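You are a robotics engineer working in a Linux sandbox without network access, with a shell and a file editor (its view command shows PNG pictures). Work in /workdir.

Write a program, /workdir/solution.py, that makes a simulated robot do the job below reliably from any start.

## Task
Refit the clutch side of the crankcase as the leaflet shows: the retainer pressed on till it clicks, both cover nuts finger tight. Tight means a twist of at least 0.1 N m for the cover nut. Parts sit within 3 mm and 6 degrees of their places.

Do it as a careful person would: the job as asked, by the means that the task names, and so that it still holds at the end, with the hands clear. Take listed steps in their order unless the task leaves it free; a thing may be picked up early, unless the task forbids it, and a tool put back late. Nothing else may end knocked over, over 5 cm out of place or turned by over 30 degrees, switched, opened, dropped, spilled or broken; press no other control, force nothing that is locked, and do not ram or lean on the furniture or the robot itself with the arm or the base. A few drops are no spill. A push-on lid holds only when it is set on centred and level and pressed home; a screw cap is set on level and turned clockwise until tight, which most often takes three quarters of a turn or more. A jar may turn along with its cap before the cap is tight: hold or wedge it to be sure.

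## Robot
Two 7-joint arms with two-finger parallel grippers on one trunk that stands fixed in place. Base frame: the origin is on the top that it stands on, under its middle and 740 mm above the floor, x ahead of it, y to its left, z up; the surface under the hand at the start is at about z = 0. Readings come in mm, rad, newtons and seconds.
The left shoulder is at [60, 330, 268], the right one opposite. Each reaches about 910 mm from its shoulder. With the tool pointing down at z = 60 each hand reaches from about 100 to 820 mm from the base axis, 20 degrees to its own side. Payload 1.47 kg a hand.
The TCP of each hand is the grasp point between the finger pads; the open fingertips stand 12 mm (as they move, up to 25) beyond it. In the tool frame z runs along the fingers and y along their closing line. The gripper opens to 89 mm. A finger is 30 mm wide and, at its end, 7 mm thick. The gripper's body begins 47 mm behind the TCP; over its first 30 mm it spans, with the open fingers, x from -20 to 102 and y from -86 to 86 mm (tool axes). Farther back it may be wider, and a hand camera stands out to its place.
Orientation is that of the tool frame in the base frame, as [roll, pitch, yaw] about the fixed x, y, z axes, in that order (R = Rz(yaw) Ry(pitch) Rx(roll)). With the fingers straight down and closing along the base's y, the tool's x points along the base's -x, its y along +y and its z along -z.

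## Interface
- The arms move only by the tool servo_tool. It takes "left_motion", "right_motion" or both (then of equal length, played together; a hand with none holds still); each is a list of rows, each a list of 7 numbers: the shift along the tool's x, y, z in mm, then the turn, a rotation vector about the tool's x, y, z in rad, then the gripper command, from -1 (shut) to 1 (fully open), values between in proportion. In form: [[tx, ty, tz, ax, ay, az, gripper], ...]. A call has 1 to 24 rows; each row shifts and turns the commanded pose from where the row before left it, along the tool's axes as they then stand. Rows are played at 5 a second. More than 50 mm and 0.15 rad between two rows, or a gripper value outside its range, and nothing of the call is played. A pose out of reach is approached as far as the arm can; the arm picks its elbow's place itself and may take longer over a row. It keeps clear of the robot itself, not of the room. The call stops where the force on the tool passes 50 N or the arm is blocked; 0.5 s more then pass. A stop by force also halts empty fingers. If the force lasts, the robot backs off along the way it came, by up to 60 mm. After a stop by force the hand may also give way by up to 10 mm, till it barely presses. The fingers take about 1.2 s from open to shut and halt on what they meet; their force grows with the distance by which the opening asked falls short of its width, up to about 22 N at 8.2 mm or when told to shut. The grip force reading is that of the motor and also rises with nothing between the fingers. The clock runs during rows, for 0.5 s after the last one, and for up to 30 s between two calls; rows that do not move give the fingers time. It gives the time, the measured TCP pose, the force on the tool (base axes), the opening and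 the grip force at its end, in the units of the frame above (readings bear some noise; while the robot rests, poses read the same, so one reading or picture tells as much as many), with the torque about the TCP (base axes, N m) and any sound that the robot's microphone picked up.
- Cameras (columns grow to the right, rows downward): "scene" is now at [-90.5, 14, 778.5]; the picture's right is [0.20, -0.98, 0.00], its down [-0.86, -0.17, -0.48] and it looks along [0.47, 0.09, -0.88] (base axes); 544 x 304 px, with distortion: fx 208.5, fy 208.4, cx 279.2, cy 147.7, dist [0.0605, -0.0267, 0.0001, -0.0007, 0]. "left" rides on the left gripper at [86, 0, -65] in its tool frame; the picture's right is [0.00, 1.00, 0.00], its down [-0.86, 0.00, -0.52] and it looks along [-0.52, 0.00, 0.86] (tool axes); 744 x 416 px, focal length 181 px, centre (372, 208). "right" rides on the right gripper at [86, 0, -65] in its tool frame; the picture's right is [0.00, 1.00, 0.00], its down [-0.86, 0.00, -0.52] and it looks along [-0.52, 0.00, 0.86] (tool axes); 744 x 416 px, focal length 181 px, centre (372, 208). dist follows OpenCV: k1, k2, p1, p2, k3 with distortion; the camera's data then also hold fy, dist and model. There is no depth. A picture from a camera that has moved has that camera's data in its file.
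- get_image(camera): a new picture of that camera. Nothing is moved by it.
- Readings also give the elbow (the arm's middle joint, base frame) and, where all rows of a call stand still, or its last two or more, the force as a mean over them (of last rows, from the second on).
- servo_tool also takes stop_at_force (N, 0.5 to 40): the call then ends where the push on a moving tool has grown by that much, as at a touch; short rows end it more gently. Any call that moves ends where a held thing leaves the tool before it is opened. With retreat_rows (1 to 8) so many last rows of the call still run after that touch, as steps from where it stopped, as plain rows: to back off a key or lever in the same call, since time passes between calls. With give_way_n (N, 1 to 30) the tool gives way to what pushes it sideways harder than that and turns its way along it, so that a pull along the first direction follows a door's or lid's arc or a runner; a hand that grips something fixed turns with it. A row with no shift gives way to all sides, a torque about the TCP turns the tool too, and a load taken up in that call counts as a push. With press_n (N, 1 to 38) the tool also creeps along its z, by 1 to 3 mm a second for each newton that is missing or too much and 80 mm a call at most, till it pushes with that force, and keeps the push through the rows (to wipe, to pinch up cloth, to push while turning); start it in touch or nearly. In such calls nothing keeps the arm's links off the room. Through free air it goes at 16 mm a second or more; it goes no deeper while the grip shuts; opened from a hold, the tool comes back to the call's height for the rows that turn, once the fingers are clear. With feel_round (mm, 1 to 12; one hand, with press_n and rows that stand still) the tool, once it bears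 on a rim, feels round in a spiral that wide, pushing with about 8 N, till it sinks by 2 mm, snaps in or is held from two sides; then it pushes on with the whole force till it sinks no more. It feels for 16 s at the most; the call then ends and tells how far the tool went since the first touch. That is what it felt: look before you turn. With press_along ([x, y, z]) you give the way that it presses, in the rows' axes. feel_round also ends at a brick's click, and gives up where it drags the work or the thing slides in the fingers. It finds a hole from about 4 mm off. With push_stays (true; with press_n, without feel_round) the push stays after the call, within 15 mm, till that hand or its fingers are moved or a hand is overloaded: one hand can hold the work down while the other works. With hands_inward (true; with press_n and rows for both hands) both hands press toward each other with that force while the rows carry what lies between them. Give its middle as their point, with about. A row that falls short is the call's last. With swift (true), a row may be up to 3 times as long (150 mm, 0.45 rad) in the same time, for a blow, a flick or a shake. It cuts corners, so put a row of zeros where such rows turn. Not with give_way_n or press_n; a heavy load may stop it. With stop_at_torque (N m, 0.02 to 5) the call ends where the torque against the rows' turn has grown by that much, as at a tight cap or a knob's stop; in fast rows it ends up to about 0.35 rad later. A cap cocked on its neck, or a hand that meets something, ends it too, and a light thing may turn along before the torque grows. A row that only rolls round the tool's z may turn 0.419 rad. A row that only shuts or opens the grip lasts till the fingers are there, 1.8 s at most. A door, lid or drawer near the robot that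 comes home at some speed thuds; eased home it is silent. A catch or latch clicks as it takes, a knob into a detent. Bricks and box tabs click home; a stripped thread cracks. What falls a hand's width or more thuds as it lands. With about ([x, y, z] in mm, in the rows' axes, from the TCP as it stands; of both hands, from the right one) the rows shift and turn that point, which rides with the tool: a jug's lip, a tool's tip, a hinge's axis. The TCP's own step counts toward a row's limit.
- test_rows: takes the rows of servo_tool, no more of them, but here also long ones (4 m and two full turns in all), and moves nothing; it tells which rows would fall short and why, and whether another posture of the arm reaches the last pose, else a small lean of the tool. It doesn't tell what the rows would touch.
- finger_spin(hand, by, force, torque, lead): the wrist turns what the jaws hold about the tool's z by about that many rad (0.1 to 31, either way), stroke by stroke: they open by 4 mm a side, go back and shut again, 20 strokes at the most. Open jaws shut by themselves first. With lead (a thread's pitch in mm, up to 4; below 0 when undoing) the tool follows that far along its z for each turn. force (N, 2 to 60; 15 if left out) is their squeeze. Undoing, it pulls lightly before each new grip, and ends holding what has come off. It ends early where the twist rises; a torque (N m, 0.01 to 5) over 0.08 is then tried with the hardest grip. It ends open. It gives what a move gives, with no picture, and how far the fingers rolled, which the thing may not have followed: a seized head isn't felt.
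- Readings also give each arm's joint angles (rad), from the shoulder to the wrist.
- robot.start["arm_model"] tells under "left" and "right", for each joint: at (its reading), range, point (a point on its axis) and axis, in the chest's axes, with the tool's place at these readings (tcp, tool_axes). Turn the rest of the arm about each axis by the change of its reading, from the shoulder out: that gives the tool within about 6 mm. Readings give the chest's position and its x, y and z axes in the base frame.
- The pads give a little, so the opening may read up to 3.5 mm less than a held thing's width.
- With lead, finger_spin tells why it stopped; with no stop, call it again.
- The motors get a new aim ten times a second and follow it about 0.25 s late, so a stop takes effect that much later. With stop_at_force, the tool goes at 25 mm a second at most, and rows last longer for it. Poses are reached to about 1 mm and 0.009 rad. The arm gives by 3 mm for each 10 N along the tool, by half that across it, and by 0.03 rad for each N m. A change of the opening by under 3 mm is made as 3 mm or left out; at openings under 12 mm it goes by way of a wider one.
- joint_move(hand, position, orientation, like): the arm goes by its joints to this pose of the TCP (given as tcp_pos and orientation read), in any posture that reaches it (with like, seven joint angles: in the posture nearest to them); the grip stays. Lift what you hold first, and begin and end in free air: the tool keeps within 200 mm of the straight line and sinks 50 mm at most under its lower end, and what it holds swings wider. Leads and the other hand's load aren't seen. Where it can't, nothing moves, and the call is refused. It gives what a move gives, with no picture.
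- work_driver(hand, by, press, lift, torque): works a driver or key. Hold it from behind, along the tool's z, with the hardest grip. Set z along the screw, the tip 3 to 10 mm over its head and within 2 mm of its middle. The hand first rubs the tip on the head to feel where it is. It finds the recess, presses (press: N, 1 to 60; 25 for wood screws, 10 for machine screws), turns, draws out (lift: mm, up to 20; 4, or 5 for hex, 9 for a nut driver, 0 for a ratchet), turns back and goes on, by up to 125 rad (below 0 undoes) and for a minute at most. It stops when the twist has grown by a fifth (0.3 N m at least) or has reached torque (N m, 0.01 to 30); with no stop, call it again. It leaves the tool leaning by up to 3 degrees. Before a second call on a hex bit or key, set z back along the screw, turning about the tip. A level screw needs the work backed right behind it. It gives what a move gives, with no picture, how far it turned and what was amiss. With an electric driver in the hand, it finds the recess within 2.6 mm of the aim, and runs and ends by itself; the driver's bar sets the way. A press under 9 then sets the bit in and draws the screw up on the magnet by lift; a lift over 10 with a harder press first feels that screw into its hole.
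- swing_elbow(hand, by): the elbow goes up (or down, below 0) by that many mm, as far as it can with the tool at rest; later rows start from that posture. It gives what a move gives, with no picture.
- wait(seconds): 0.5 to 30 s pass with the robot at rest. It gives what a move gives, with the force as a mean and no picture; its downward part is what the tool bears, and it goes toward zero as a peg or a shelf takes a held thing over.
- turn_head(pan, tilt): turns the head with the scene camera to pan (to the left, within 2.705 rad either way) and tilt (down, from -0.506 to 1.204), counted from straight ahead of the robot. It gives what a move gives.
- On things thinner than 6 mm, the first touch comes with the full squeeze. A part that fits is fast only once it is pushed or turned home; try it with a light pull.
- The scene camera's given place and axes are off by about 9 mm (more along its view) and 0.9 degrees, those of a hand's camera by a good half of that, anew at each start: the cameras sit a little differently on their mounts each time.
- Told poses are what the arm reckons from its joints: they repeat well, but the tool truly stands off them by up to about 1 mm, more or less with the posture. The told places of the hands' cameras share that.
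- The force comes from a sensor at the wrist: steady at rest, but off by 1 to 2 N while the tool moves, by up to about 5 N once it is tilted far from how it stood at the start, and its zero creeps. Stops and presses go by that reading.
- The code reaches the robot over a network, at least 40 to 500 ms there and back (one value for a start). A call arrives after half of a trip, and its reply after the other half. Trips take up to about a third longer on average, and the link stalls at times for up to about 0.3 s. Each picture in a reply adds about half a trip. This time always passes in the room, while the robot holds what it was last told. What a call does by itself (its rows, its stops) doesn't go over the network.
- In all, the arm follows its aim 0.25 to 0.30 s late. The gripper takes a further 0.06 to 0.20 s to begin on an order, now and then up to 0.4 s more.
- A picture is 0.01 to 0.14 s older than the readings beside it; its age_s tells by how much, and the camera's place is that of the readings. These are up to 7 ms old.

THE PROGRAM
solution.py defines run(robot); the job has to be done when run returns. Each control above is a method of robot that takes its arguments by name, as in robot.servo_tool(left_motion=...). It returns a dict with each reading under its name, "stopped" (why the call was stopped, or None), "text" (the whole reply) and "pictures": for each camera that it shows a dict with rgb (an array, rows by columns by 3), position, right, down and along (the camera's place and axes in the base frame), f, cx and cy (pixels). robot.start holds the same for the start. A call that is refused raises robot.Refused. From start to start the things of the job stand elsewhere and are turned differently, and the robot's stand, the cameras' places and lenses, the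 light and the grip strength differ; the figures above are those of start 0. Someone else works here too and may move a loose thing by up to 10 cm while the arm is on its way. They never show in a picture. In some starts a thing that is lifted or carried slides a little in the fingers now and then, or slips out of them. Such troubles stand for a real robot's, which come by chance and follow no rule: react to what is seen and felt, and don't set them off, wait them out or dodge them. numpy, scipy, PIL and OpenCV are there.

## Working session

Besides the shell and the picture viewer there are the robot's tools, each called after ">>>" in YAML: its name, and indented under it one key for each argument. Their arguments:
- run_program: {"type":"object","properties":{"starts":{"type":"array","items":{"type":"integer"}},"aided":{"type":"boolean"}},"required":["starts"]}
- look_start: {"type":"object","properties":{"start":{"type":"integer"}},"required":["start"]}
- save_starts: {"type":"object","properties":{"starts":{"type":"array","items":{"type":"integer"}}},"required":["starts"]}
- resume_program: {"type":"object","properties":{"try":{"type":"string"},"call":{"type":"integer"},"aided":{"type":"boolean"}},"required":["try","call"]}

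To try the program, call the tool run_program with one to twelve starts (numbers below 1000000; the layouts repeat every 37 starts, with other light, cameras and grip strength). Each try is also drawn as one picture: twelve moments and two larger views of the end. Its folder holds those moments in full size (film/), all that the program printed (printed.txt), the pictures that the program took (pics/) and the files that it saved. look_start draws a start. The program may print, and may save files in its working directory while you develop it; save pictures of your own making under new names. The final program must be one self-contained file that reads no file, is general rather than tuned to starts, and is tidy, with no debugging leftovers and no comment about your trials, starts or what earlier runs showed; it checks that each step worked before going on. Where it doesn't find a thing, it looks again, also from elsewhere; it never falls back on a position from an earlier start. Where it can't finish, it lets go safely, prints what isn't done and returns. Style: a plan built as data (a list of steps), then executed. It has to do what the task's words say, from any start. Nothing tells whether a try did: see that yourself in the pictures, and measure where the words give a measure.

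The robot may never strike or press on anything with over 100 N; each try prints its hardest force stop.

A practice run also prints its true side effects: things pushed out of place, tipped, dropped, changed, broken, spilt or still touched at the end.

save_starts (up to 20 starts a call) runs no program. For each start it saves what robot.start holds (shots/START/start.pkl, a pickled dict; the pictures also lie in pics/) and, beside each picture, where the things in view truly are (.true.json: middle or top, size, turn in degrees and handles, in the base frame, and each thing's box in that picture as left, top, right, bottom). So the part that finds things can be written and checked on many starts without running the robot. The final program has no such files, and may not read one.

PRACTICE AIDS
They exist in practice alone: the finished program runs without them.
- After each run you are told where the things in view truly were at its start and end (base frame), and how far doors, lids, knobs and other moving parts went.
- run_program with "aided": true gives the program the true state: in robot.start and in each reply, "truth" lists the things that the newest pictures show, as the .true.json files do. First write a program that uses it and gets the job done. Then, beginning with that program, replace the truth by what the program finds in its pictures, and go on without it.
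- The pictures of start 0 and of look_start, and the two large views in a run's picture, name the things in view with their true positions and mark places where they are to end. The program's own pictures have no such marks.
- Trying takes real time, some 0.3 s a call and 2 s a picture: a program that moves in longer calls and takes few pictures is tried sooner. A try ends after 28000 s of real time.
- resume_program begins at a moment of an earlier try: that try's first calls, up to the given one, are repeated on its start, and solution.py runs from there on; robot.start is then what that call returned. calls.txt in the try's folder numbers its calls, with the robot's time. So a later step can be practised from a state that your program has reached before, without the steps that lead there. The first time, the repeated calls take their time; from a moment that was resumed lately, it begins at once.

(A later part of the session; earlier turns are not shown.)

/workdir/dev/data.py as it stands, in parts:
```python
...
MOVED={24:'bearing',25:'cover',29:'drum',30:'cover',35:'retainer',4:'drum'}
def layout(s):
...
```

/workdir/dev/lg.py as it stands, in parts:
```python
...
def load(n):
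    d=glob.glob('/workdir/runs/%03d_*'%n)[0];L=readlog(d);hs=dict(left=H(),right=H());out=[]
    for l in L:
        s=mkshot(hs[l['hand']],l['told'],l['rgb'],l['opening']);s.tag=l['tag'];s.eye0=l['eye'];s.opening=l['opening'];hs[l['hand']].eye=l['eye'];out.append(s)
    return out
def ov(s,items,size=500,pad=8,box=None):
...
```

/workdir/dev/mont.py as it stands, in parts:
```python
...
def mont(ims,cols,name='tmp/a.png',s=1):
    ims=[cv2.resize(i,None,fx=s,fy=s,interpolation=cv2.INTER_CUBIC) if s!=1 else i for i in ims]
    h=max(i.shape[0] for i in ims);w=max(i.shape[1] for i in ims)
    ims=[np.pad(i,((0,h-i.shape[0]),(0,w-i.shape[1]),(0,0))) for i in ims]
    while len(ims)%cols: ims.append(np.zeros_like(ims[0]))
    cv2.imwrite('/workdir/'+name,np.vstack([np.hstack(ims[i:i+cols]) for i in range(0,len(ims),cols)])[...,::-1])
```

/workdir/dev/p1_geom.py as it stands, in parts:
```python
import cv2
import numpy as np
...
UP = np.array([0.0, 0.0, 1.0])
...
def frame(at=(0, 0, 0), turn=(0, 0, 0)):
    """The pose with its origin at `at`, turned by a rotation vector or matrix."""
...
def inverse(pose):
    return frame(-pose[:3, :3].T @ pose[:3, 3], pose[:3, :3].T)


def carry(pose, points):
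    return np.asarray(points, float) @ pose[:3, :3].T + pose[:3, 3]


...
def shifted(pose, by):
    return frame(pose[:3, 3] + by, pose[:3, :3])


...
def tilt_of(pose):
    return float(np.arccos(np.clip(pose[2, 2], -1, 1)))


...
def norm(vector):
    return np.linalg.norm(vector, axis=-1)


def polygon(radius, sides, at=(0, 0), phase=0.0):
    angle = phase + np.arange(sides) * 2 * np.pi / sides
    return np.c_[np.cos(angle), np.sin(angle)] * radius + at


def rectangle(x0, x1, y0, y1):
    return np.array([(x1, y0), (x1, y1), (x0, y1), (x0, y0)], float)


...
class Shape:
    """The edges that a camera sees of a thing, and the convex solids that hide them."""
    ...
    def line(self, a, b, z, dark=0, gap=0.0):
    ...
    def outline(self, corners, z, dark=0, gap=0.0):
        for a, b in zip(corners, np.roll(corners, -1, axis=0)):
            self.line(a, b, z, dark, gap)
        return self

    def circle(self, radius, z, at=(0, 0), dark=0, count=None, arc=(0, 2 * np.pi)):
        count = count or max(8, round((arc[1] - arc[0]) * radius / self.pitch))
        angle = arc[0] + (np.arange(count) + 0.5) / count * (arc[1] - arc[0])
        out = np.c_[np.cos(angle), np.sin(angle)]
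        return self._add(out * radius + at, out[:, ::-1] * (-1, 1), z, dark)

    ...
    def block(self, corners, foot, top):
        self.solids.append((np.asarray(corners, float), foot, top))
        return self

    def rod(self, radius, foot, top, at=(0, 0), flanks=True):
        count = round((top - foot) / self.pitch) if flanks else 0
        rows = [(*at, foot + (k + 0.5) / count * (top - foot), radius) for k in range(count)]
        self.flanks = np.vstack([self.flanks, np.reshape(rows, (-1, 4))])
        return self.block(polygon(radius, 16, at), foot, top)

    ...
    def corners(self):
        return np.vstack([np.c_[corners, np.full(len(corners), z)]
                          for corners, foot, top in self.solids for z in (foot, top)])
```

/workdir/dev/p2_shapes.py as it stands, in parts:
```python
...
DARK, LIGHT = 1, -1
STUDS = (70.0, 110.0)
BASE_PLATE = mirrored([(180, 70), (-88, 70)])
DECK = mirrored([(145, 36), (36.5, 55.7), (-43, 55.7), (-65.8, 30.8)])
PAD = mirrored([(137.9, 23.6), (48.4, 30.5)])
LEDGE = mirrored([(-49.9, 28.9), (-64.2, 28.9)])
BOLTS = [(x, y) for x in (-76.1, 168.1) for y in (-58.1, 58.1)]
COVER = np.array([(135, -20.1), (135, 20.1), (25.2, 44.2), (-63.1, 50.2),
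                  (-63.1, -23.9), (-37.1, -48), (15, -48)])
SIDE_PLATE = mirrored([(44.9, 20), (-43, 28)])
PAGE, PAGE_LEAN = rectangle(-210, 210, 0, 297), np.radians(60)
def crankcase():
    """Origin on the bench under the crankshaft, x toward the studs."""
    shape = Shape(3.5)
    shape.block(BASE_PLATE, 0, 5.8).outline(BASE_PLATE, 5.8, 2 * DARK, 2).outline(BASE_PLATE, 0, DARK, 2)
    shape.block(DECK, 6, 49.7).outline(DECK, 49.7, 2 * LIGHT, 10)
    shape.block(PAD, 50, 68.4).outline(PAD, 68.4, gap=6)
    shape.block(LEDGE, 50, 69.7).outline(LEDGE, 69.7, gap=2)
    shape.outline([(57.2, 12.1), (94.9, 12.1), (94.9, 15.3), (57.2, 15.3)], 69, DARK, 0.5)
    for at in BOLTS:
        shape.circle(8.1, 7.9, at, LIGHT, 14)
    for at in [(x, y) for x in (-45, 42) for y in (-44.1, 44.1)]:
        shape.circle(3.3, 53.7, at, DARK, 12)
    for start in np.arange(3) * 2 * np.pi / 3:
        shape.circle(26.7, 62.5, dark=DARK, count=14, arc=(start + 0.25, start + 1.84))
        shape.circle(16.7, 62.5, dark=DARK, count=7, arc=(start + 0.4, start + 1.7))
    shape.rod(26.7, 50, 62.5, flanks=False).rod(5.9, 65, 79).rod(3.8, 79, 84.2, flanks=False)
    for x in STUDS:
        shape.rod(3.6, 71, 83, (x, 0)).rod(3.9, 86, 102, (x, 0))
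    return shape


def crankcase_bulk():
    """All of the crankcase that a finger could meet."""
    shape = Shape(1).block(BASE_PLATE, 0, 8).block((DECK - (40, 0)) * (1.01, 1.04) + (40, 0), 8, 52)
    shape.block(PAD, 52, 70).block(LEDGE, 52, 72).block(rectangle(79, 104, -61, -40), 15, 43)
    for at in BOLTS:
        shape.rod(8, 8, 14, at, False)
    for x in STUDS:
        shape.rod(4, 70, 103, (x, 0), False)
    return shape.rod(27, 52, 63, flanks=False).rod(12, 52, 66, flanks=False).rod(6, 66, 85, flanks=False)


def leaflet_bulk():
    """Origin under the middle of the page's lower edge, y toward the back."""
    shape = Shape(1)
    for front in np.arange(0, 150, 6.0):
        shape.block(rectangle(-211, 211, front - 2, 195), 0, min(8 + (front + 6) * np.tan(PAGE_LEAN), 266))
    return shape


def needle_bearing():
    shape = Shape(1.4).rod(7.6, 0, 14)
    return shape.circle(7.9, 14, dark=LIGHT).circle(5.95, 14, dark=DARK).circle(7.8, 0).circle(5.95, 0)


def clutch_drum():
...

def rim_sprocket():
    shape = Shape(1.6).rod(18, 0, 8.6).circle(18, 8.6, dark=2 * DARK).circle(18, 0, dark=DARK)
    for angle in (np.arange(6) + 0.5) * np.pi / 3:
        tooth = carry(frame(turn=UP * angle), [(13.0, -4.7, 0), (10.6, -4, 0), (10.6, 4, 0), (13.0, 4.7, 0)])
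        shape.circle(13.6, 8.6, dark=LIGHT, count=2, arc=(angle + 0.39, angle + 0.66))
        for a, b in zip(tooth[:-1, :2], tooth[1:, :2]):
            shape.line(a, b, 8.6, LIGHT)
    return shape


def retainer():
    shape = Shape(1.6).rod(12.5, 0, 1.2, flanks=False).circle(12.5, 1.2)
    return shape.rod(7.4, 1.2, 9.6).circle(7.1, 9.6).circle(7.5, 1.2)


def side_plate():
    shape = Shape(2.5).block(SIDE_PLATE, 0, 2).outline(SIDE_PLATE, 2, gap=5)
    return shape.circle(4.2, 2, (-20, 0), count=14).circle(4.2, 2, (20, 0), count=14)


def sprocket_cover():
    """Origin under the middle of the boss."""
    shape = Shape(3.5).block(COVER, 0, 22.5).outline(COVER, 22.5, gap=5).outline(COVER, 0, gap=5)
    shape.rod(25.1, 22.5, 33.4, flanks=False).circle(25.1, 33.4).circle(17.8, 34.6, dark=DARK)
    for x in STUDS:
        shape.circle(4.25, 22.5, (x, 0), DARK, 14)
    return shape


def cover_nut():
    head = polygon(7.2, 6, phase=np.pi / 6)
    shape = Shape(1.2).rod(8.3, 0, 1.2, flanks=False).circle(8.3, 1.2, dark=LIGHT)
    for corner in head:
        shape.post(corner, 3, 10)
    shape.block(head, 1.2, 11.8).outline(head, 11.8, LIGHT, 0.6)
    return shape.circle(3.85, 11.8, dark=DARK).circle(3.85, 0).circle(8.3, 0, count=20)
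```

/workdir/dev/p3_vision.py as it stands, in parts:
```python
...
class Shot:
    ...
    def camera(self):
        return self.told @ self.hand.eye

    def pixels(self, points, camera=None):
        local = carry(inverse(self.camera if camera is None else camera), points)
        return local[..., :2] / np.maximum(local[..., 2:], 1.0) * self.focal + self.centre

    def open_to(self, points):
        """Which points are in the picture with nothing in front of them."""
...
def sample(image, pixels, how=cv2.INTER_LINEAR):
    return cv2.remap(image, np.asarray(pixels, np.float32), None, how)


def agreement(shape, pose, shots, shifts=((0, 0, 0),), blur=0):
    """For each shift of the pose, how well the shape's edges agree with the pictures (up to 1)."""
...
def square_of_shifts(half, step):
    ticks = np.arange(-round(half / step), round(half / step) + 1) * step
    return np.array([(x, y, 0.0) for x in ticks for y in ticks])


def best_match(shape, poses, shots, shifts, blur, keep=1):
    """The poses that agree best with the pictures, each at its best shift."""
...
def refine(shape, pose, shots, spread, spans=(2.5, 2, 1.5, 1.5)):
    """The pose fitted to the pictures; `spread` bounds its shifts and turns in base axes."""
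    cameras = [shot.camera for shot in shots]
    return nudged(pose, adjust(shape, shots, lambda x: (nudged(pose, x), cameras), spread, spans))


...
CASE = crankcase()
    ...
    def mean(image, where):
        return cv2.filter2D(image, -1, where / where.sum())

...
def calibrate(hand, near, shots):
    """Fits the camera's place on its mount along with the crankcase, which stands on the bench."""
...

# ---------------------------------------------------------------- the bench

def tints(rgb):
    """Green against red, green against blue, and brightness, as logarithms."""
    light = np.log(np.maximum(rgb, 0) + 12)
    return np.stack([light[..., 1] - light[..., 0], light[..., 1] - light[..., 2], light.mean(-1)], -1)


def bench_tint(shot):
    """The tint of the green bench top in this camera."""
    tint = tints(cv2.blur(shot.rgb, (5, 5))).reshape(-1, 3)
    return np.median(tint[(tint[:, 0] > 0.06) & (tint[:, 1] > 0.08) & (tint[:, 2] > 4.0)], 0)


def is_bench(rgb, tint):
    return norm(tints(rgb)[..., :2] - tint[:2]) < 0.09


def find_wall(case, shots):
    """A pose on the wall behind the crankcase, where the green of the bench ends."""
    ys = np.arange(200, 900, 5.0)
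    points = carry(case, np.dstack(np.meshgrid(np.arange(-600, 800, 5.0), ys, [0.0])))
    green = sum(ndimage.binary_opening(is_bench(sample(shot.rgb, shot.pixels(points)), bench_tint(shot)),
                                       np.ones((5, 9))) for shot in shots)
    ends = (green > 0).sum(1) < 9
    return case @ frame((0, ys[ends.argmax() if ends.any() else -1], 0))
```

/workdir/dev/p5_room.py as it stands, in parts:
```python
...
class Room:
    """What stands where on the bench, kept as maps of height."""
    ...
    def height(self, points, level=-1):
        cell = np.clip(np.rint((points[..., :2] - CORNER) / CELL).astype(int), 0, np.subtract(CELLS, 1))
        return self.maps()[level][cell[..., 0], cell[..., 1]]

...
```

```bash
cd /workdir/dev; python - <<'E'
p='p2_shapes.py';s=open(p).read()
s=s.replace("(-88, 70)","(-90, 70)").replace("for x in (-76.1, 168.1)","for x in (-78, 168)").replace("(-58.1, 58.1)","(-58, 58)")
s=s.replace("for at in [(x, y) for x in (-45, 42) for y in (-44.1, 44.1)]:","for at in ((-45, -42), (-45, 44), (42, -44), (42, 45)):")
s=s.replace("shape.block(BASE_PLATE, 0, 5.8).outline(BASE_PLATE, 5.8, 2 * DARK, 2)","shape.block(BASE_PLATE, 0, 6).outline(BASE_PLATE, 6, 2 * DARK, 2)").replace("shape.circle(8.1, 7.9, at","shape.circle(8.1, 8.1, at")
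open(p,'w').write(s)
p='p3_vision.py';s=open(p).read()
old=s[s.index("# ---------------------------------------------------------------- the bench"):]
new='''# ---------------------------------------------------------------- the bench

def tints(rgb):
    """Green against red, green against blue, and brightness, as logarithms."""
    light = np.log(np.maximum(rgb, 0) + 12)
    return np.stack([light[..., 1] - light[..., 0], light[..., 1] - light[..., 2], light.mean(-1)], -1)


def tint_at(points, shots):
    """The median tint of the points, or None where too few of them are in view."""
    seen = [tints(sample(shot.rgb, shot.pixels(points)[None])[0])[shot.open_to(points)] for shot in shots]
    return np.median(np.vstack(seen), 0) if sum(map(len, seen)) > 0.2 * len(points) else None


def bench_tint(case, shots):
    return tint_at(carry(case, square_of_shifts(220, 11) * (1.6, 0.9, 0) + (50, -40, 0)), shots)


def grey_tint(case, shots):
    """The tint of the crankcase's grey deck, with the brightness of the bench."""
    deck = carry(case, [(x, y, 50) for x in range(-30, 31, 10) for y in (-42, -36, 36, 42)])
    return np.r_[tint_at(deck, shots)[:2], bench_tint(case, shots)[2]]


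def find_wall(case, shots):
    """A pose on the wall behind the crankcase, where the green of the bench ends."""
    ys = np.arange(200, 900, 5.0)
    points = carry(case, np.dstack(np.meshgrid(np.arange(-600, 800, 5.0), ys, [0.0])))
    green = np.zeros(points.shape[:2], bool)
    for shot in shots:
        tint = bench_tint(case, [shot])
        if tint is not None:
            alike = norm(tints(sample(shot.rgb, shot.pixels(points)))[..., :2] - tint[:2]) < 0.09
            green |= ndimage.binary_opening(alike, np.ones((5, 9)))
    ends = green.sum(1) < 9
    return case @ frame((0, ys[ends.argmax() if ends.any() else -1], 0))
'''
s=s.replace(old,new)
open(p,'w').write(s)
E
cat > p7_find.py <<'E'
from p6_look import *
#---
# ---------------------------------------------------------------- the parts

def ramp(value, zero, one):
    return np.clip((value - zero) / (one - zero), 0, 1)


def steel(tint):
    return ramp(np.hypot(tint[..., 0], tint[..., 1] + 0.02), 0.18, 0.06) * ramp(tint[..., 2], -0.9, -0.5)


def white(tint):
    return steel(tint) * ramp(tint[..., 2], -0.6, -0.2)


def black(tint):
    return ramp(tint[..., 2], -0.3, -0.7) * ramp(norm(tint[..., :2]), 0.4, 0.2)


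def gold(tint):
    return ramp(tint[..., 1] + 0.6 * tint[..., 0], 0.2, 0.45)


def brass(tint):
    return ramp(tint[..., 1] - tint[..., 0], 0.1, 0.4) * ramp(tint[..., 0], -0.6, -0.4)


def orange(tint):
    return ramp(tint[..., 0], -0.3, -0.55)


def wood(tint):
    return ramp(np.hypot(tint[..., 0] + 0.18, tint[..., 1] - 0.28), 0.18, 0.08)


def ring_of(radius, z, at=(0, 0)):
    return np.c_[polygon(radius, 12, at), np.full(12, z)]


@dataclass(eq=False)
class Part:
    name: str
    shape: Shape
    paint: Callable                          # how well a tint fits it, from 0 to 1
    core: np.ndarray                         # points inside its material
    blot: tuple                              # radii: it fills the first two, not the last two
    period: float                            # the turn after which it looks the same; 0 if round
    leans: tuple                             # tilts at which it can rest
    width: float                             # between the fingers
    flanks: tuple                            # half length, foot and top of the faces to be gripped
    skirt: tuple = (0, 0)                    # radius and top of a wider foot that is not to be gripped
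    closing: tuple = ()                      # the directions that the fingers may close in; all if empty

    def __post_init__(self):
        self.corners = self.shape.corners()
        self.middle = (self.corners.min(0) + self.corners.max(0)) / 2
        self.size = np.ptp(self.corners, axis=0)

    def yaws(self):
        count = max(1, round(self.period / min(0.27, 4 / self.size[0] ** 0.8)))
        return np.arange(count) * self.period / count

    def resting(self, spot, turn):
        """The pose with this attitude that stands on the spot."""
        pose = frame(turn=turn)
        middle = carry(pose, self.middle)
        return shifted(pose, spot - (*middle[:2], carry(pose, self.corners)[:, 2].min()))

    def attitudes(self):
        upright = [frame(turn=UP * yaw) for yaw in self.yaws()]
        leaning = [frame(turn=(*axis, 0)) for lean in self.leans if lean < 3
                   for axis in polygon(lean, 8 if lean < 1 else 16)]
        flipped = [pose @ frame(turn=(np.pi, 0, 0)) for pose in upright if np.pi in self.leans]
        return upright, leaning + flipped


BEARING = Part("needle bearing", needle_bearing(), brass, ring_of(7, 13.5), (0, 8, 14, 20),
               0, (0.6, np.pi / 2), 16, (0, 0, 14))
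DRUM = Part("clutch drum", clutch_drum(), steel, ring_of(22, 12), (0, 26, 36, 44),
            np.pi / 3, (0.22, np.pi), 60, (0, 0, 14))
SPROCKET = Part("rim sprocket", rim_sprocket(), black, ring_of(15.8, 5), (10, 18, 23, 30),
                np.pi / 3, (0.3, 0.58), 36, (0, 0, 9))
RETAINER = Part("retainer", retainer(), gold, np.r_[ring_of(5, 6), ring_of(10, 0.6)], (0, 10, 17, 24),
                0, (0.35, 0.65, 2.1, np.pi), 15.5, (0, 1.2, 10), (12.5, 1.2))
PLATE = Part("side plate", side_plate(), white, np.r_[ring_of(13, 1, (-22, 0)), ring_of(13, 1, (22, 0))],
             (0, 22, 54, 62), 2 * np.pi, (), 49, (30, 0, 2), closing=(np.pi / 2,))
COVER = Part("cover", sprocket_cover(), orange, np.r_[ring_of(33, 20), ring_of(14, 20, (90, 0))],
             (0, 30, 120, 124), 2 * np.pi, (), 50, (0, 23, 34), (60, 23), (-0.5, -0.25, 0, 0.25, 0.5))
NUT = Part("cover nut", cover_nut(), steel, ring_of(5.3, 11), (0, 8, 14, 20),
           np.pi / 3, (0.35, 0.7, 1.7, np.pi), 13, (3, 1.2, 12), (8.5, 1.2), tuple(np.arange(3) * np.pi / 3))


def likeness(part, pose, shots, grey):
    """How well the edges and the colour in the pictures fit the part at this pose."""
    core = carry(pose, part.core)
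    seen = np.vstack([sample(shot.rgb, shot.pixels(core)[None])[0][shot.open_to(core)] for shot in shots])
    paint = part.paint(tints(seen) - grey).mean() if len(seen) else 0.0
    return agreement(part.shape, pose, shots)[0] * (0.5 + 0.5 * min(paint / 0.6, 1))


def spun(part, pose, shots):
    """The pose turned about the part's own axis to where it agrees best."""
    poses = [pose @ frame(turn=UP * yaw) for yaw in part.yaws()]
    return pose if part.period > 2 else best_match(part.shape, poses, shots, [(0, 0, 0)], 0.6)[0][1]


def match_part(part, spot, shots, grey, reach):
    """Likeness and pose of the part as it best fits the pictures within reach of the spot."""
    step = max(1.5, reach / 6)
    shifts = np.vstack([square_of_shifts(reach, step) + UP * z for z in (0, 3, 6)])
    found = []
    for turns, keep in zip(part.attitudes(), (1, 3)):
        poses = [part.resting(spot, turn[:3, :3]) for turn in turns]
        for _, pose in best_match(part.shape, poses, shots, shifts, 0.4 * step, keep):
            level = abs(pose[2, 2]) > 0.999
            tilt = 0 if level else 0.2
            pose = refine(part.shape, pose, shots, (5, 5, 4, tilt, tilt, 0.2), (1.5 + 0.5 * step, 2))
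            pose = refine(part.shape, spun(part, pose, shots), shots, (3, 3, 3, tilt, tilt, 0.2), (2, 1.5, 1.5))
            found.append((likeness(part, pose, shots, grey) - 0.03 * (tilt_of(pose) > 0.001), pose))
    return max(found, key=lambda match: match[0])
E
sed -i 's/^import cv2$/from dataclasses import dataclass\nfrom typing import Callable\n\nimport cv2/' p1_geom.py
sed -i 's/^COVER = np.array/COVER_OUTLINE = np.array/; s/block(COVER, 0, 22.5).outline(COVER, 22.5, gap=5).outline(COVER, 0, gap=5)/block(COVER_OUTLINE, 0, 22.5).outline(COVER_OUTLINE, 22.5, gap=5).outline(COVER_OUTLINE, 0, gap=5)/; s/^                  (-63.1, -23.9)/                          (-63.1, -23.9)/' p2_shapes.py
cat > t_close.py <<'E'
from data import *
from p7_find import *
import time
PARTS=dict(bearing=BEARING,drum=DRUM,sprocket=SPROCKET,retainer=RETAINER,plate=PLATE,cover=COVER,nut=NUT)
if __name__=='__main__':
  R={};ims=[];F={};rng=np.random.default_rng(0)
  for s in range(37):
    m=layout(s);case=m['case']=calibrate(m['hand'],m['case'],m['shots'][:3]);grey=grey_tint(case,m['shots'][:3]);F[s,'cal']=case,m['hand'].eye
    for k,(n,t,ss) in enumerate(m['parts']):
        if MOVED.get(s)==n or len(ss)<2: continue
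        P=PARTS[n];c=np.array(t['centre']);t0=time.time()
        for x in ss: x.screens=[(CASE,case)]
        spot=np.r_[c[:2]+rng.uniform(-3,3,2),max(t['foot_top_z'][0],0)-2]
        sc,pose=match_part(P,spot,ss,grey,6)
        e=carry(pose,P.middle)-c;tl=np.degrees(tilt_of(pose));F[s,k]=pose
        R.setdefault(n,[]).append((sc,*e,tl-t['tilt'],time.time()-t0))
        if abs(tl-t['tilt'])>4 or norm(e)>2.2 or sc<.35:
            print(s,n,'%.2f'%sc,e,round(tl),t['tilt']);ims+=[ov(x,[(P.shape,pose)],210) for x in ss]
  for n,r in R.items(): print(n,'score',np.percentile(np.array(r)[:,0],[0,10,50]),'med',np.median(r,0)[1:],'sd',np.std(r,0)[1:5])
  pickle.dump(F,open('../tmp/fits.pkl','wb'))
  if ims: mont(ims[:30],6)
E
time python t_close.py
```

```text
1 cover 0.83 [-0.75 -1.41 -1.73] 0 0
2 retainer 0.72 [ 0.29  0.64 -8.15] 180 0
3 retainer 0.71 [ 0.02  0.82 -7.49] 180 0
4 retainer 0.72 [-0.3  -0.58 -7.11] 180 0
5 bearing 0.31 [ 0.58  0.04 -1.24] 0 0
6 cover 0.76 [-0.18 -1.67 -2.24] 0 0
6 drum 0.62 [-0.85 -1.06 -1.85] 0 0
6 retainer 0.72 [-0.76  0.56 -6.87] 180 0
6 sprocket 0.38 [-1.73 -1.27 -1.67] 34 34
10 nut 0.31 [ 0.43  1.35 -1.21] 0 0
10 retainer 0.69 [-0.12  0.57 -7.92] 180 0
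13 drum 0.66 [-0.31 -0.1  -2.33] 0 0
14 retainer 0.73 [ 0.33 -0.86 -6.97] 180 0
14 bearing 0.69 [-0.38 -2.16 -1.5 ] 0 0
14 sprocket 0.54 [-1.14 -1.97 -1.3 ] 0 0
15 cover 0.83 [-0.92  1.33 -1.55] 0 0
15 retainer 0.77 [-0.38  0.2  -6.25] 180 0
17 retainer 0.72 [ 0.32 -0.91 -6.49] 180 0
18 sprocket 0.50 [-0.06 -1.69 -1.44] 0 0
18 bearing 0.67 [ 0.32 -1.82 -1.32] 0 0
20 sprocket 0.49 [ 0.01  0.89 -3.28] 30 30
20 retainer 0.74 [ 0.78 -0.77 -7.23] 180 0
21 retainer 0.74 [-0.51  0.12 -7.39] 180 0
21 sprocket 0.35 [-0.42  0.1  -1.15] 18 14
22 sprocket 0.57 [ 1.83  1.58 -2.32] 0 34
24 retainer 0.48 [-0.26  1.12 -2.31] 29 39
27 retainer 0.75 [ 0.22 -0.73 -7.44] 180 0
28 cover 0.80 [-0.12  1.92 -1.39] 0 0
28 drum 0.77 [-0.69  1.4  -1.79] 0 0
32 drum 0.71 [ 1.51 -0.2  -1.94] 0 0
32 retainer 0.72 [ 1.36 -0.29 -1.85] 0 0
33 retainer 0.70 [-0.68 -0.68 -7.88] 180 0
36 sprocket 0.52 [-1.34 -1.66 -0.85] 0 0
36 retainer 0.65 [-1.43 -1.36 -1.75] 0 0
nut score [0.31 0.5  0.57] med [-0.01 -0.21 -0.87  0.    0.57] sd [0.61 0.83 0.49 0.5 ]
plate score [0.84 0.87 0.9 ] med [ 0.03 -0.01 -0.86  0.    0.52] sd [0.61 0.71 0.3  0.  ]
cover score [0.39 0.77 0.8 ] med [-0.1  -0.37 -1.26  0.    1.4 ] sd [0.68 0.83 0.32 0.  ]
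bearing score [0.31 0.54 0.7 ] med [ 0.02 -0.31 -0.89  0.    0.45] sd [0.57 0.78 0.5  0.13]
drum score [0.6  0.65 0.72] med [-0.01 -0.2  -1.38  0.    0.62] sd [0.64 0.82 0.52 0.45]
sprocket score [0.35 0.47 0.53] med [-0.21 -0.29 -0.95  0.    0.49] sd [0.74 0.97 0.62 5.61]
retainer score [0.48 0.63 0.7 ] med [-0.15 -0.28 -1.31  0.    0.47] sd [ 0.61  0.74  3.13 85.05]
real	4m4.103s
user	4m15.272s
sys	0m1.805s
```

```bash
cd /workdir/dev; python - <<'E'
p='p2_shapes.py';s=open(p).read()
old=s[s.index("    shape = Shape(3.5)\n    shape.block(BASE"):s.index("def crankcase_bulk")]
new='''    shape = Shape(3.5)
    shape.block(BASE_PLATE, 1, 7).outline(BASE_PLATE, 7, 2 * DARK, 2).outline(BASE_PLATE, 1, DARK, 2)
    shape.block(DECK, 7, 50.7).outline(DECK, 50.7, 2 * LIGHT, 10)
    shape.block(PAD, 51, 69.3).outline(PAD, 69.3, gap=6)
    shape.block(LEDGE, 51, 70.8).outline(LEDGE, 70.8, gap=2)
    shape.outline(rectangle(57.2, 94.9, 12.1, 15.3), 70.1, DARK, 0.5)
    for at in BOLTS:
        shape.circle(8.1, 9.2, at, LIGHT, 14)
    for at in ((-45, -42), (-45, 44), (42, -44), (42, 45)):
        shape.circle(3.3, 54.8, at, DARK, 12)
    for start in np.arange(3) * 2 * np.pi / 3:
        shape.circle(26.8, 63.2, dark=DARK, count=14, arc=(start + 0.25, start + 1.84))
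        shape.circle(16.7, 63.6, dark=DARK, count=7, arc=(start + 0.4, start + 1.7))
    shape.rod(26.7, 51, 63.2, flanks=False).rod(5.9, 66, 79).rod(3.8, 79, 84.2, flanks=False)
    for x in STUDS:
        shape.rod(3.6, 72, 84, (x, 0)).rod(3.9, 87, 102.5, (x, 0))
    return shape


'''
s=s.replace(old,new);open(p,'w').write(s)
p='p7_find.py';s=open(p).read()
old=s[s.index("def match_part("):]
new='''def match_part(part, spot, shots, grey, reach):
    """Likeness and pose of the part as it best fits the pictures within reach of the spot,
    which is on the lowest ground that the part may stand on."""
    step = max(1.5, reach / 6)
    shifts = np.vstack([square_of_shifts(reach, step) + UP * z for z in (0, 4, 8, 12)])
    found = []
    for turns, keep in zip(part.attitudes(), (1, 4)):
        poses = [part.resting(spot, turn[:3, :3]) for turn in turns]
        for _, pose in best_match(part.shape, poses, shots, shifts, 0.4 * step, keep):
            tilt = 0 if abs(pose[2, 2]) > 0.999 else 0.2
            pose = refine(part.shape, pose, shots, (5, 5, 4, tilt, tilt, 0.2), (1.5 + 0.5 * step, 2))
            pose = refine(part.shape, spun(part, pose, shots), shots, (3, 3, 3, tilt, tilt, 0.2), (2, 1.5, 1.5))
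            sunk = max(spot[2] - 2 - carry(pose, part.corners)[:, 2].min(), 0)
            found.append((likeness(part, pose, shots, grey) - 0.03 * (sunk + (pose[2, 2] < 0.9999)), pose))
    return max(found, key=lambda match: match[0])
'''
s=s.replace(old,new);open(p,'w').write(s)
s=open('t_close.py').read()
s=s.replace("max(t['foot_top_z'][0],0)-2]","min(max(t['foot_top_z'][0],0),10)]").replace("  for s in range(37):","  for s in eval(sys.argv[1]):").replace("'../tmp/fits.pkl'","'../tmp/fits%s.pkl'%sys.argv[2]").replace("mont(ims[:30],6)","mont(ims[:24],6,'tmp/%s.png'%sys.argv[2])").replace("norm(e)>2.2","norm(e)>2.6")
open('t_close.py','w').write(s)
E
export OMP_NUM_THREADS=1 OPENBLAS_NUM_THREADS=1; python t_close.py "range(0,19)" a > ../tmp/o1 & python t_close.py "range(19,37)" b; wait; cat ../tmp/o1; python -c "
import cv2,numpy as np
cv2.imwrite('../tmp/a.png',np.vstack([cv2.imread('../tmp/%s.png'%k) for k in 'ab']))"
```

```text
22 sprocket 0.57 [ 1.72  1.42 -2.1 ] 0 34
drum score [0.61 0.66 0.73] med [ 0.2  -0.3  -0.36  0.    0.68] sd [0.58 0.73 0.36 0.42]
sprocket score [0.35 0.45 0.52] med [ 0.07  0.04 -0.12  0.    0.59] sd [0.7  0.98 0.7  7.92]
retainer score [0.47 0.59 0.67] med [ 0.12 -0.34 -0.29  0.    0.51] sd [0.69 0.74 0.43 0.3 ]
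bearing score [0.55 0.63 0.72] med [ 0.23 -0.23 -0.23  0.    0.48] sd [0.53 0.61 0.39 0.  ]
nut score [0.42 0.5  0.57] med [ 0.4  -0.26 -0.25  0.    0.63] sd [0.56 0.77 0.39 0.54]
plate score [0.85 0.86 0.9 ] med [ 0.39 -0.17  0.05  0.    0.57] sd [0.65 0.67 0.26 0.  ]
cover score [0.77 0.78 0.8 ] med [ 0.13 -0.29 -0.3   0.    1.68] sd [0.65 0.81 0.17 0.  ]
5 bearing 0.31 [0.89 0.09 0.64] 0 0
10 nut 0.31 [ 0.55  1.08 -0.27] 0 0
nut score [0.31 0.51 0.56] med [-0.2  -0.33 -0.12  0.    0.59] sd [0.6  0.82 0.5  0.28]
plate score [0.85 0.87 0.91] med [-0.21 -0.36 -0.04  0.    0.54] sd [0.57 0.68 0.34 0.  ]
cover score [0.39 0.76 0.81] med [-0.07 -0.34 -0.34  0.    1.5 ] sd [0.59 0.76 0.22 0.  ]
bearing score [0.31 0.53 0.68] med [-0.25 -0.09 -0.06  0.    0.45] sd [0.56 0.93 0.63 0.19]
drum score [0.63 0.66 0.71] med [-0.25 -0.35 -0.57  0.03  0.61] sd [0.65 0.89 0.36 0.32]
sprocket score [0.45 0.49 0.54] med [-0.22 -0.47 -0.15  0.    0.55] sd [0.66 0.9  0.41 0.39]
retainer score [0.59 0.62 0.67] med [-0.18 -0.02  0.14  0.    0.45] sd [0.49 0.74 0.54 0.12]
```

View /workdir/tmp/a.png

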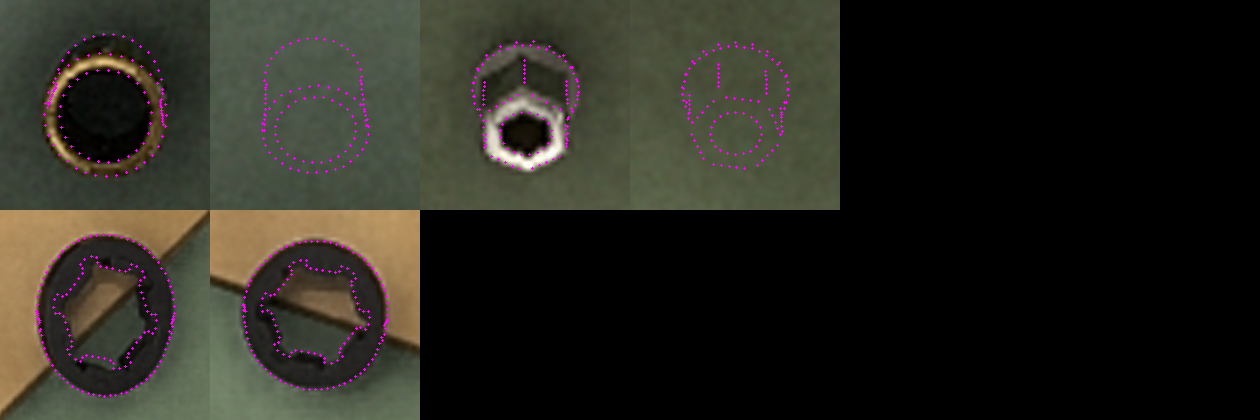

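```bash
cd /workdir/dev; python - <<'E'
p='p2_shapes.py';s=open(p).read()
old=s[s.index("def rim_sprocket"):s.index("def retainer")]
new='''def rim_sprocket():
    shape = Shape(1.6).rod(18, 0, 8.8, solid=False).circle(18, 8.8, dark=2 * DARK).circle(18, 0, dark=DARK)
    for angle in np.arange(6) * np.pi / 3:
        turn = frame(turn=UP * angle)[:2, :2].T
        tooth = np.array([(11.2, 7.9), (8.9, 10.6), (5.7, 11.4), (5.1, 12.5)])
        bore = np.array([(13.5, -2.4), (13.5, 2.4), (11.2, 1.9), (7.2, 8.8), (8.8, 10.5)]) @ turn
        shape.block(np.array([(13.5, -2.4), (17.8, -3), (17.8, 3), (13.5, 2.4)]) @ turn, 0, 8.8)
        shape.block(np.array([(11.2, 1.9), (17.8, 3), (15.6, 9), (11.5, 13.9), (7.2, 8.8)]) @ turn, 0, 8.8)
        for a, b in zip(bore, bore[1:]):
            shape.line(b, a, 8.8, 2 * DARK).line(b, a, 0, DARK)
    return shape


'''
new=new.replace("        tooth = np.array([(11.2, 7.9), (8.9, 10.6), (5.7, 11.4), (5.1, 12.5)])\n","")
s=s.replace(old,new);open(p,'w').write(s)
p='p1_geom.py';s=open(p).read()
s=s.replace("def rod(self, radius, foot, top, at=(0, 0), flanks=True):","def rod(self, radius, foot, top, at=(0, 0), flanks=True, solid=True):").replace("        return self.block(polygon(radius, 16, at), foot, top)","        return self.block(polygon(radius, 16, at), foot, top) if solid else self")
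open(p,'w').write(s)
E
cat >> p7_find.py <<'E'


# ---------------------------------------------------------------- the bench from above

def ring_mean(image, inner, outer):
    ticks = np.arange(-(outer // 2), outer // 2 + 1) * CELL
    radius = np.hypot(ticks, ticks[:, None])
    inside = ((inner <= radius) & (radius <= outer)).astype(np.float32)
    return cv2.filter2D(image.astype(np.float32), -1, inside / inside.sum())


class Plan:
    """Pictures fused into one view from above, each spot taken from the nearest ones."""

    def __init__(self, case, ground, shots, grey):
        grid = np.meshgrid(np.arange(-620, 660, CELL), np.arange(-400, 500, CELL), [0.0], indexing="ij")
        self.points = carry(case, np.concatenate(grid, -1))
        self.points[..., 2] = ground.height(self.points)
        points, total, weights = self.points + 9 * UP, 0, 1e-9
        coarse = points[2::4, 2::4]
        for shot in shots:
            free = shot.open_to(coarse.reshape(-1, 3)).reshape(coarse.shape[:2])
            weight = ndimage.binary_erosion(free) * (250 / norm(coarse - shot.camera[:3, 3])) ** 8
            weight = cv2.resize(weight.astype(np.float32), points.shape[1::-1])
            total = total + tints(sample(shot.rgb, shot.pixels(points))) * weight[..., None]
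            weights = weights + weight
        self.seen = weights > 1e-4
        self.tint = (total / weights[..., None] - grey).astype(np.float32)
        self.tint[~self.seen] = green = bench_tint(case, shots) - grey
        self.green = self.seen & (norm(self.tint[..., :2] - green[:2]) < 0.06)
        levels = np.clip(self.tint * (250, 250, 90) + 128, 0, 255).astype(np.uint8)
        self.odd = ramp(norm(levels.astype(np.float32) - cv2.medianBlur(levels, 21)), 6, 50)
        hull = cv2.convexHull(np.argwhere(ndimage.binary_opening(self.green, np.ones((5, 5))))[:, ::-1])
        self.on_bench = ndimage.binary_erosion(cv2.fillConvexPoly(0 * levels[..., 0], hull, 1), iterations=3)

    def boards(self):
        """The outlines of the wooden boards."""
        wooden = ndimage.binary_opening((wood(self.tint) > 0.5) & self.on_bench, np.ones((3, 3)))
        labels, count = ndimage.label(ndimage.binary_closing(wooden, np.ones((3, 3))))
        patches = [self.points[labels == k + 1][:, :2] for k in range(count)]
        return [cv2.boxPoints(cv2.minAreaRect(patch.astype(np.float32))) for patch in patches if len(patch) > 500]

    def spots(self, part, room):
        """Where the colours suggest that the part lies, the likeliest first."""
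        paint = part.paint(self.tint) * (self.odd if part.blot[1] < 10 else 1)
        merit = ring_mean(paint, *part.blot[:2]) - ring_mean(paint, *part.blot[2:])
        merit *= self.on_bench & self.seen & (room.height(self.points, 0) < room.ground.height(self.points, 1) + 4)
        merit *= np.where(self.points[..., 2] > 20, 0.5, 1)
        peaks = (merit == ndimage.maximum_filter(merit, part.blot[1] + 3)) & (merit > 0.08)
        return self.points[peaks][np.argsort(-merit[peaks])]
E
cat > t_survey.py <<'E'
from t_close import *
F={**pickle.load(open('../tmp/fitsa.pkl','rb')),**pickle.load(open('../tmp/fitsb.pkl','rb'))}
R={}
for s in eval(sys.argv[1]):
    m=layout(s);case,m['hand'].eye=F[s,'cal'];sh=m['survey'];grey=grey_tint(case,sh[:3]);t0=time.time()
    room=Room();room.ground=Room();room.put('case',crankcase_bulk(),case);room.ground.put('case',CASE,case);room.put('leaf',leaflet_bulk(),m['leaf'])
    foot=Shape(1).rod(66,0,30,flanks=False).rod(56,30,330,flanks=False)
    scr=[(CASE,case),(Shape(1).block(PAGE,-150,2),m['leaf']@ON_STAND),(Shape(1).rod(58,0,900,flanks=False),np.eye(4))]+[(foot,frame((60,y,0))) for y in(330,-330)]
    for x in sh: x.screens=scr
    pl=Plan(case,room.ground,sh,grey);bs=pl.boards()
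    if len(bs)!=2: print(s,'boards',len(bs))
    for k,b in enumerate(bs):
        for r in(room,room.ground): r.put(k,Shape(1).block(b,0,10),np.eye(4))
    R.setdefault('boards',[]).append(sorted(norm(b[1]-b[i]) for b in bs[:2] for i in(0,2)))
    for n in('cover','plate','drum','sprocket','retainer','bearing','nut'):
        P=PARTS[n];tr=[t for n2,t,_ in m['parts'] if n2==n];got=0
        for k,spot in enumerate(pl.spots(P,room)[:dict(nut=8,cover=1,plate=2).get(n,3)]):
            near=sorted([x for x in sh if x.open_to(spot[None]+10*UP)[0]],key=lambda x:norm(x.camera[:3,3]-spot))[:3]
            spot[2]=room.ground.height(spot+ring_of(P.size[0]/2,0)).min()
            sc,pose=match_part(P,spot,near,grey,dict(cover=72,plate=24,drum=12).get(n,9));c=carry(pose,P.middle)
            t=min(tr,key=lambda t:norm(c-t['centre']));e=norm(c-t['centre'])
            if e<9:
                got+=1;R.setdefault(n+' true',[]).append((sc,k,e,abs(np.degrees(tilt_of(pose))-t['tilt'])));room.put((n,k),P.shape,pose)
                if sc<.35: print(s,n,'low %.2f'%sc,k,t['tilt'])
            else:
                R.setdefault(n+' false',[]).append((sc,k,0,0))
                if sc>.36: print(s,n,'false %.2f'%sc,k,carry(inverse(case),c).round(),round(np.degrees(tilt_of(pose))))
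        if got<len(tr): print(s,n,'MISSED')
for n,r in sorted(R.items()): print(n,*np.percentile(r,[0,10,50,90,100],axis=0).T[:4])
print(time.time()-t0)
E
export OMP_NUM_THREADS=1 OPENBLAS_NUM_THREADS=1; python t_close.py "[6,17,19,20,21,22,27,0,1]" c | grep sprocket; python t_survey.py "range(0,19)" > ../tmp/o1 & python t_survey.py "range(19,37)"; wait; cat ../tmp/o1
```

```text
20 sprocket 0.61 [ 0.29  0.63 -2.97] 29 30
22 sprocket 0.65 [ 1.85  1.43 -2.39] 0 34
sprocket score [0.42 0.43 0.6 ] med [ 0.29 -0.87 -0.7   0.    0.52] sd [ 0.85  0.94  1.17 10.89]
19 plate false 0.38 0 [284. -26.  11.] 0
19 plate MISSED
19 retainer false 0.41 0 [ 108. -124.    7.] 25
19 nut false 0.52 5 [  6. -50.  15.] 89
20 retainer false 0.44 1 [-237.   26.   17.] 0
20 nut false 0.38 0 [ -28. -276.   19.] 48
21 plate MISSED
22 plate false 0.41 0 [ 171. -137.   14.] 0
22 plate MISSED
22 retainer false 0.48 1 [ 92. 136.   7.] 0
22 nut low 0.33 0 0
22 nut low 0.33 1 90
23 retainer false 0.52 1 [ 91. 141.   4.] 0
23 nut low 0.21 0 0
23 nut low 0.29 1 0
23 nut false 0.48 3 [  1. -49.  28.] 20
23 nut false 0.45 4 [307. 243.   7.] 109
23 nut false 0.44 5 [429. 447.   9.] 97
23 nut false 0.45 7 [410. 414.   7.] 20
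24 retainer false 0.47 1 [  32. -132.   12.] 27
24 nut false 0.40 2 [  3. -50.  23.] 18
24 nut false 0.38 4 [-25. -50.  14.] 103
24 nut false 0.40 7 [168.  58.  14.] 0
25 retainer false 0.40 0 [ 90. -78.   7.] 0
25 nut false 0.40 7 [168.  58.  15.] 0
26 retainer false 0.41 1 [  4. 132.   8.] 31
26 nut low 0.30 1 0
26 nut false 0.41 3 [-15. -51.  31.] 40
0 retainer false 0.40 1 [ 122. -140.    8.] 0
0 nut low 0.32 1 0
0 nut false 0.44 7 [-39. -50.  28.] 0
1 retainer false 0.44 1 [ -60. -105.    8.] 0
1 nut false 0.38 7 [-183.  282.   11.] 11
2 retainer false 0.44 1 [111.  86.   6.] 21
2 nut low 0.32 1 0
2 nut false 0.39 2 [ -2. -50.   7.] 27
2 nut false 0.36 3 [-29. -49.  14.] 103
2 nut false 0.40 5 [167.  59.  15.] 12
3 bearing false 0.38 2 [-164.   73.   10.] 84
3 bearing MISSED
3 nut low 0.31 0 0
3 nut false 0.39 3 [137. 395.   9.] 45
4 retainer false 0.40 1 [-194.   98.   18.] 0
4 nut false 0.40 7 [166.  59.  14.] 17
5 retainer false 0.37 1 [-136.  213.    9.] 16
5 nut low 0.35 1 40
5 nut false 0.39 3 [  5. -50.  24.] 34
5 nut false 0.38 7 [168.  58.  14.] 0
6 retainer false 0.44 1 [  86. -122.   10.] 0
6 nut false 0.38 0 [415. 430.  12.] 100
6 nut low 0.24 5 0
6 nut MISSED
7 bearing false 0.38 0 [-135. -144.   14.] 26
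7 nut false 0.39 5 [168.  58.  14.] 0
8 retainer false 0.42 1 [ -39. -170.    6.] 0
8 nut false 0.38 3 [-18. -50.  25.] 10
9 retainer false 0.41 1 [-189.   83.   19.] 22Traceback (most recent call last):
  File "/workdir/dev/t_survey.py", line 20, in <module>
    sc,pose=match_part(P,spot,near,grey,dict(cover=72,plate=24,drum=12).get(n,9));c=carry(pose,P.middle)
            ~~~~~~~~~~^^^^^^^^^^^^^^^^^^^^^^^^^^^^^^^^^^^^^^^^^^^^^^^^^^^^^^^^^^^
  File "/workdir/dev/p7_find.py", line 121, in match_part
    found.append((likeness(part, pose, shots, grey) - 0.03 * (sunk + (pose[2, 2] < 0.9999)), pose))
                  ~~~~~~~~^^^^^^^^^^^^^^^^^^^^^^^^^
  File "/workdir/dev/p7_find.py", line 97, in likeness
    seen = np.vstack([sample(shot.rgb, shot.pixels(core)[None])[0][shot.open_to(core)] for shot in shots])
    return _nx.concatenate(arrs, 0, dtype=dtype, casting=casting)
           ~~~~~~~~~~~~~~~^^^^^^^^^^^^^^^^^^^^^^^^^^^^^^^^^^^^^^^
ValueError: need at least one array to concatenate
Traceback (most recent call last):
  File "/workdir/dev/t_survey.py", line 20, in <module>
    sc,pose=match_part(P,spot,near,grey,dict(cover=72,plate=24,drum=12).get(n,9));c=carry(pose,P.middle)
            ~~~~~~~~~~^^^^^^^^^^^^^^^^^^^^^^^^^^^^^^^^^^^^^^^^^^^^^^^^^^^^^^^^^^^
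  File "/workdir/dev/p7_find.py", line 121, in match_part
    found.append((likeness(part, pose, shots, grey) - 0.03 * (sunk + (pose[2, 2] < 0.9999)), pose))
                  ~~~~~~~~^^^^^^^^^^^^^^^^^^^^^^^^^
  File "/workdir/dev/p7_find.py", line 97, in likeness
    seen = np.vstack([sample(shot.rgb, shot.pixels(core)[None])[0][shot.open_to(core)] for shot in shots])
ValueError: need at least one array to concatenate
```

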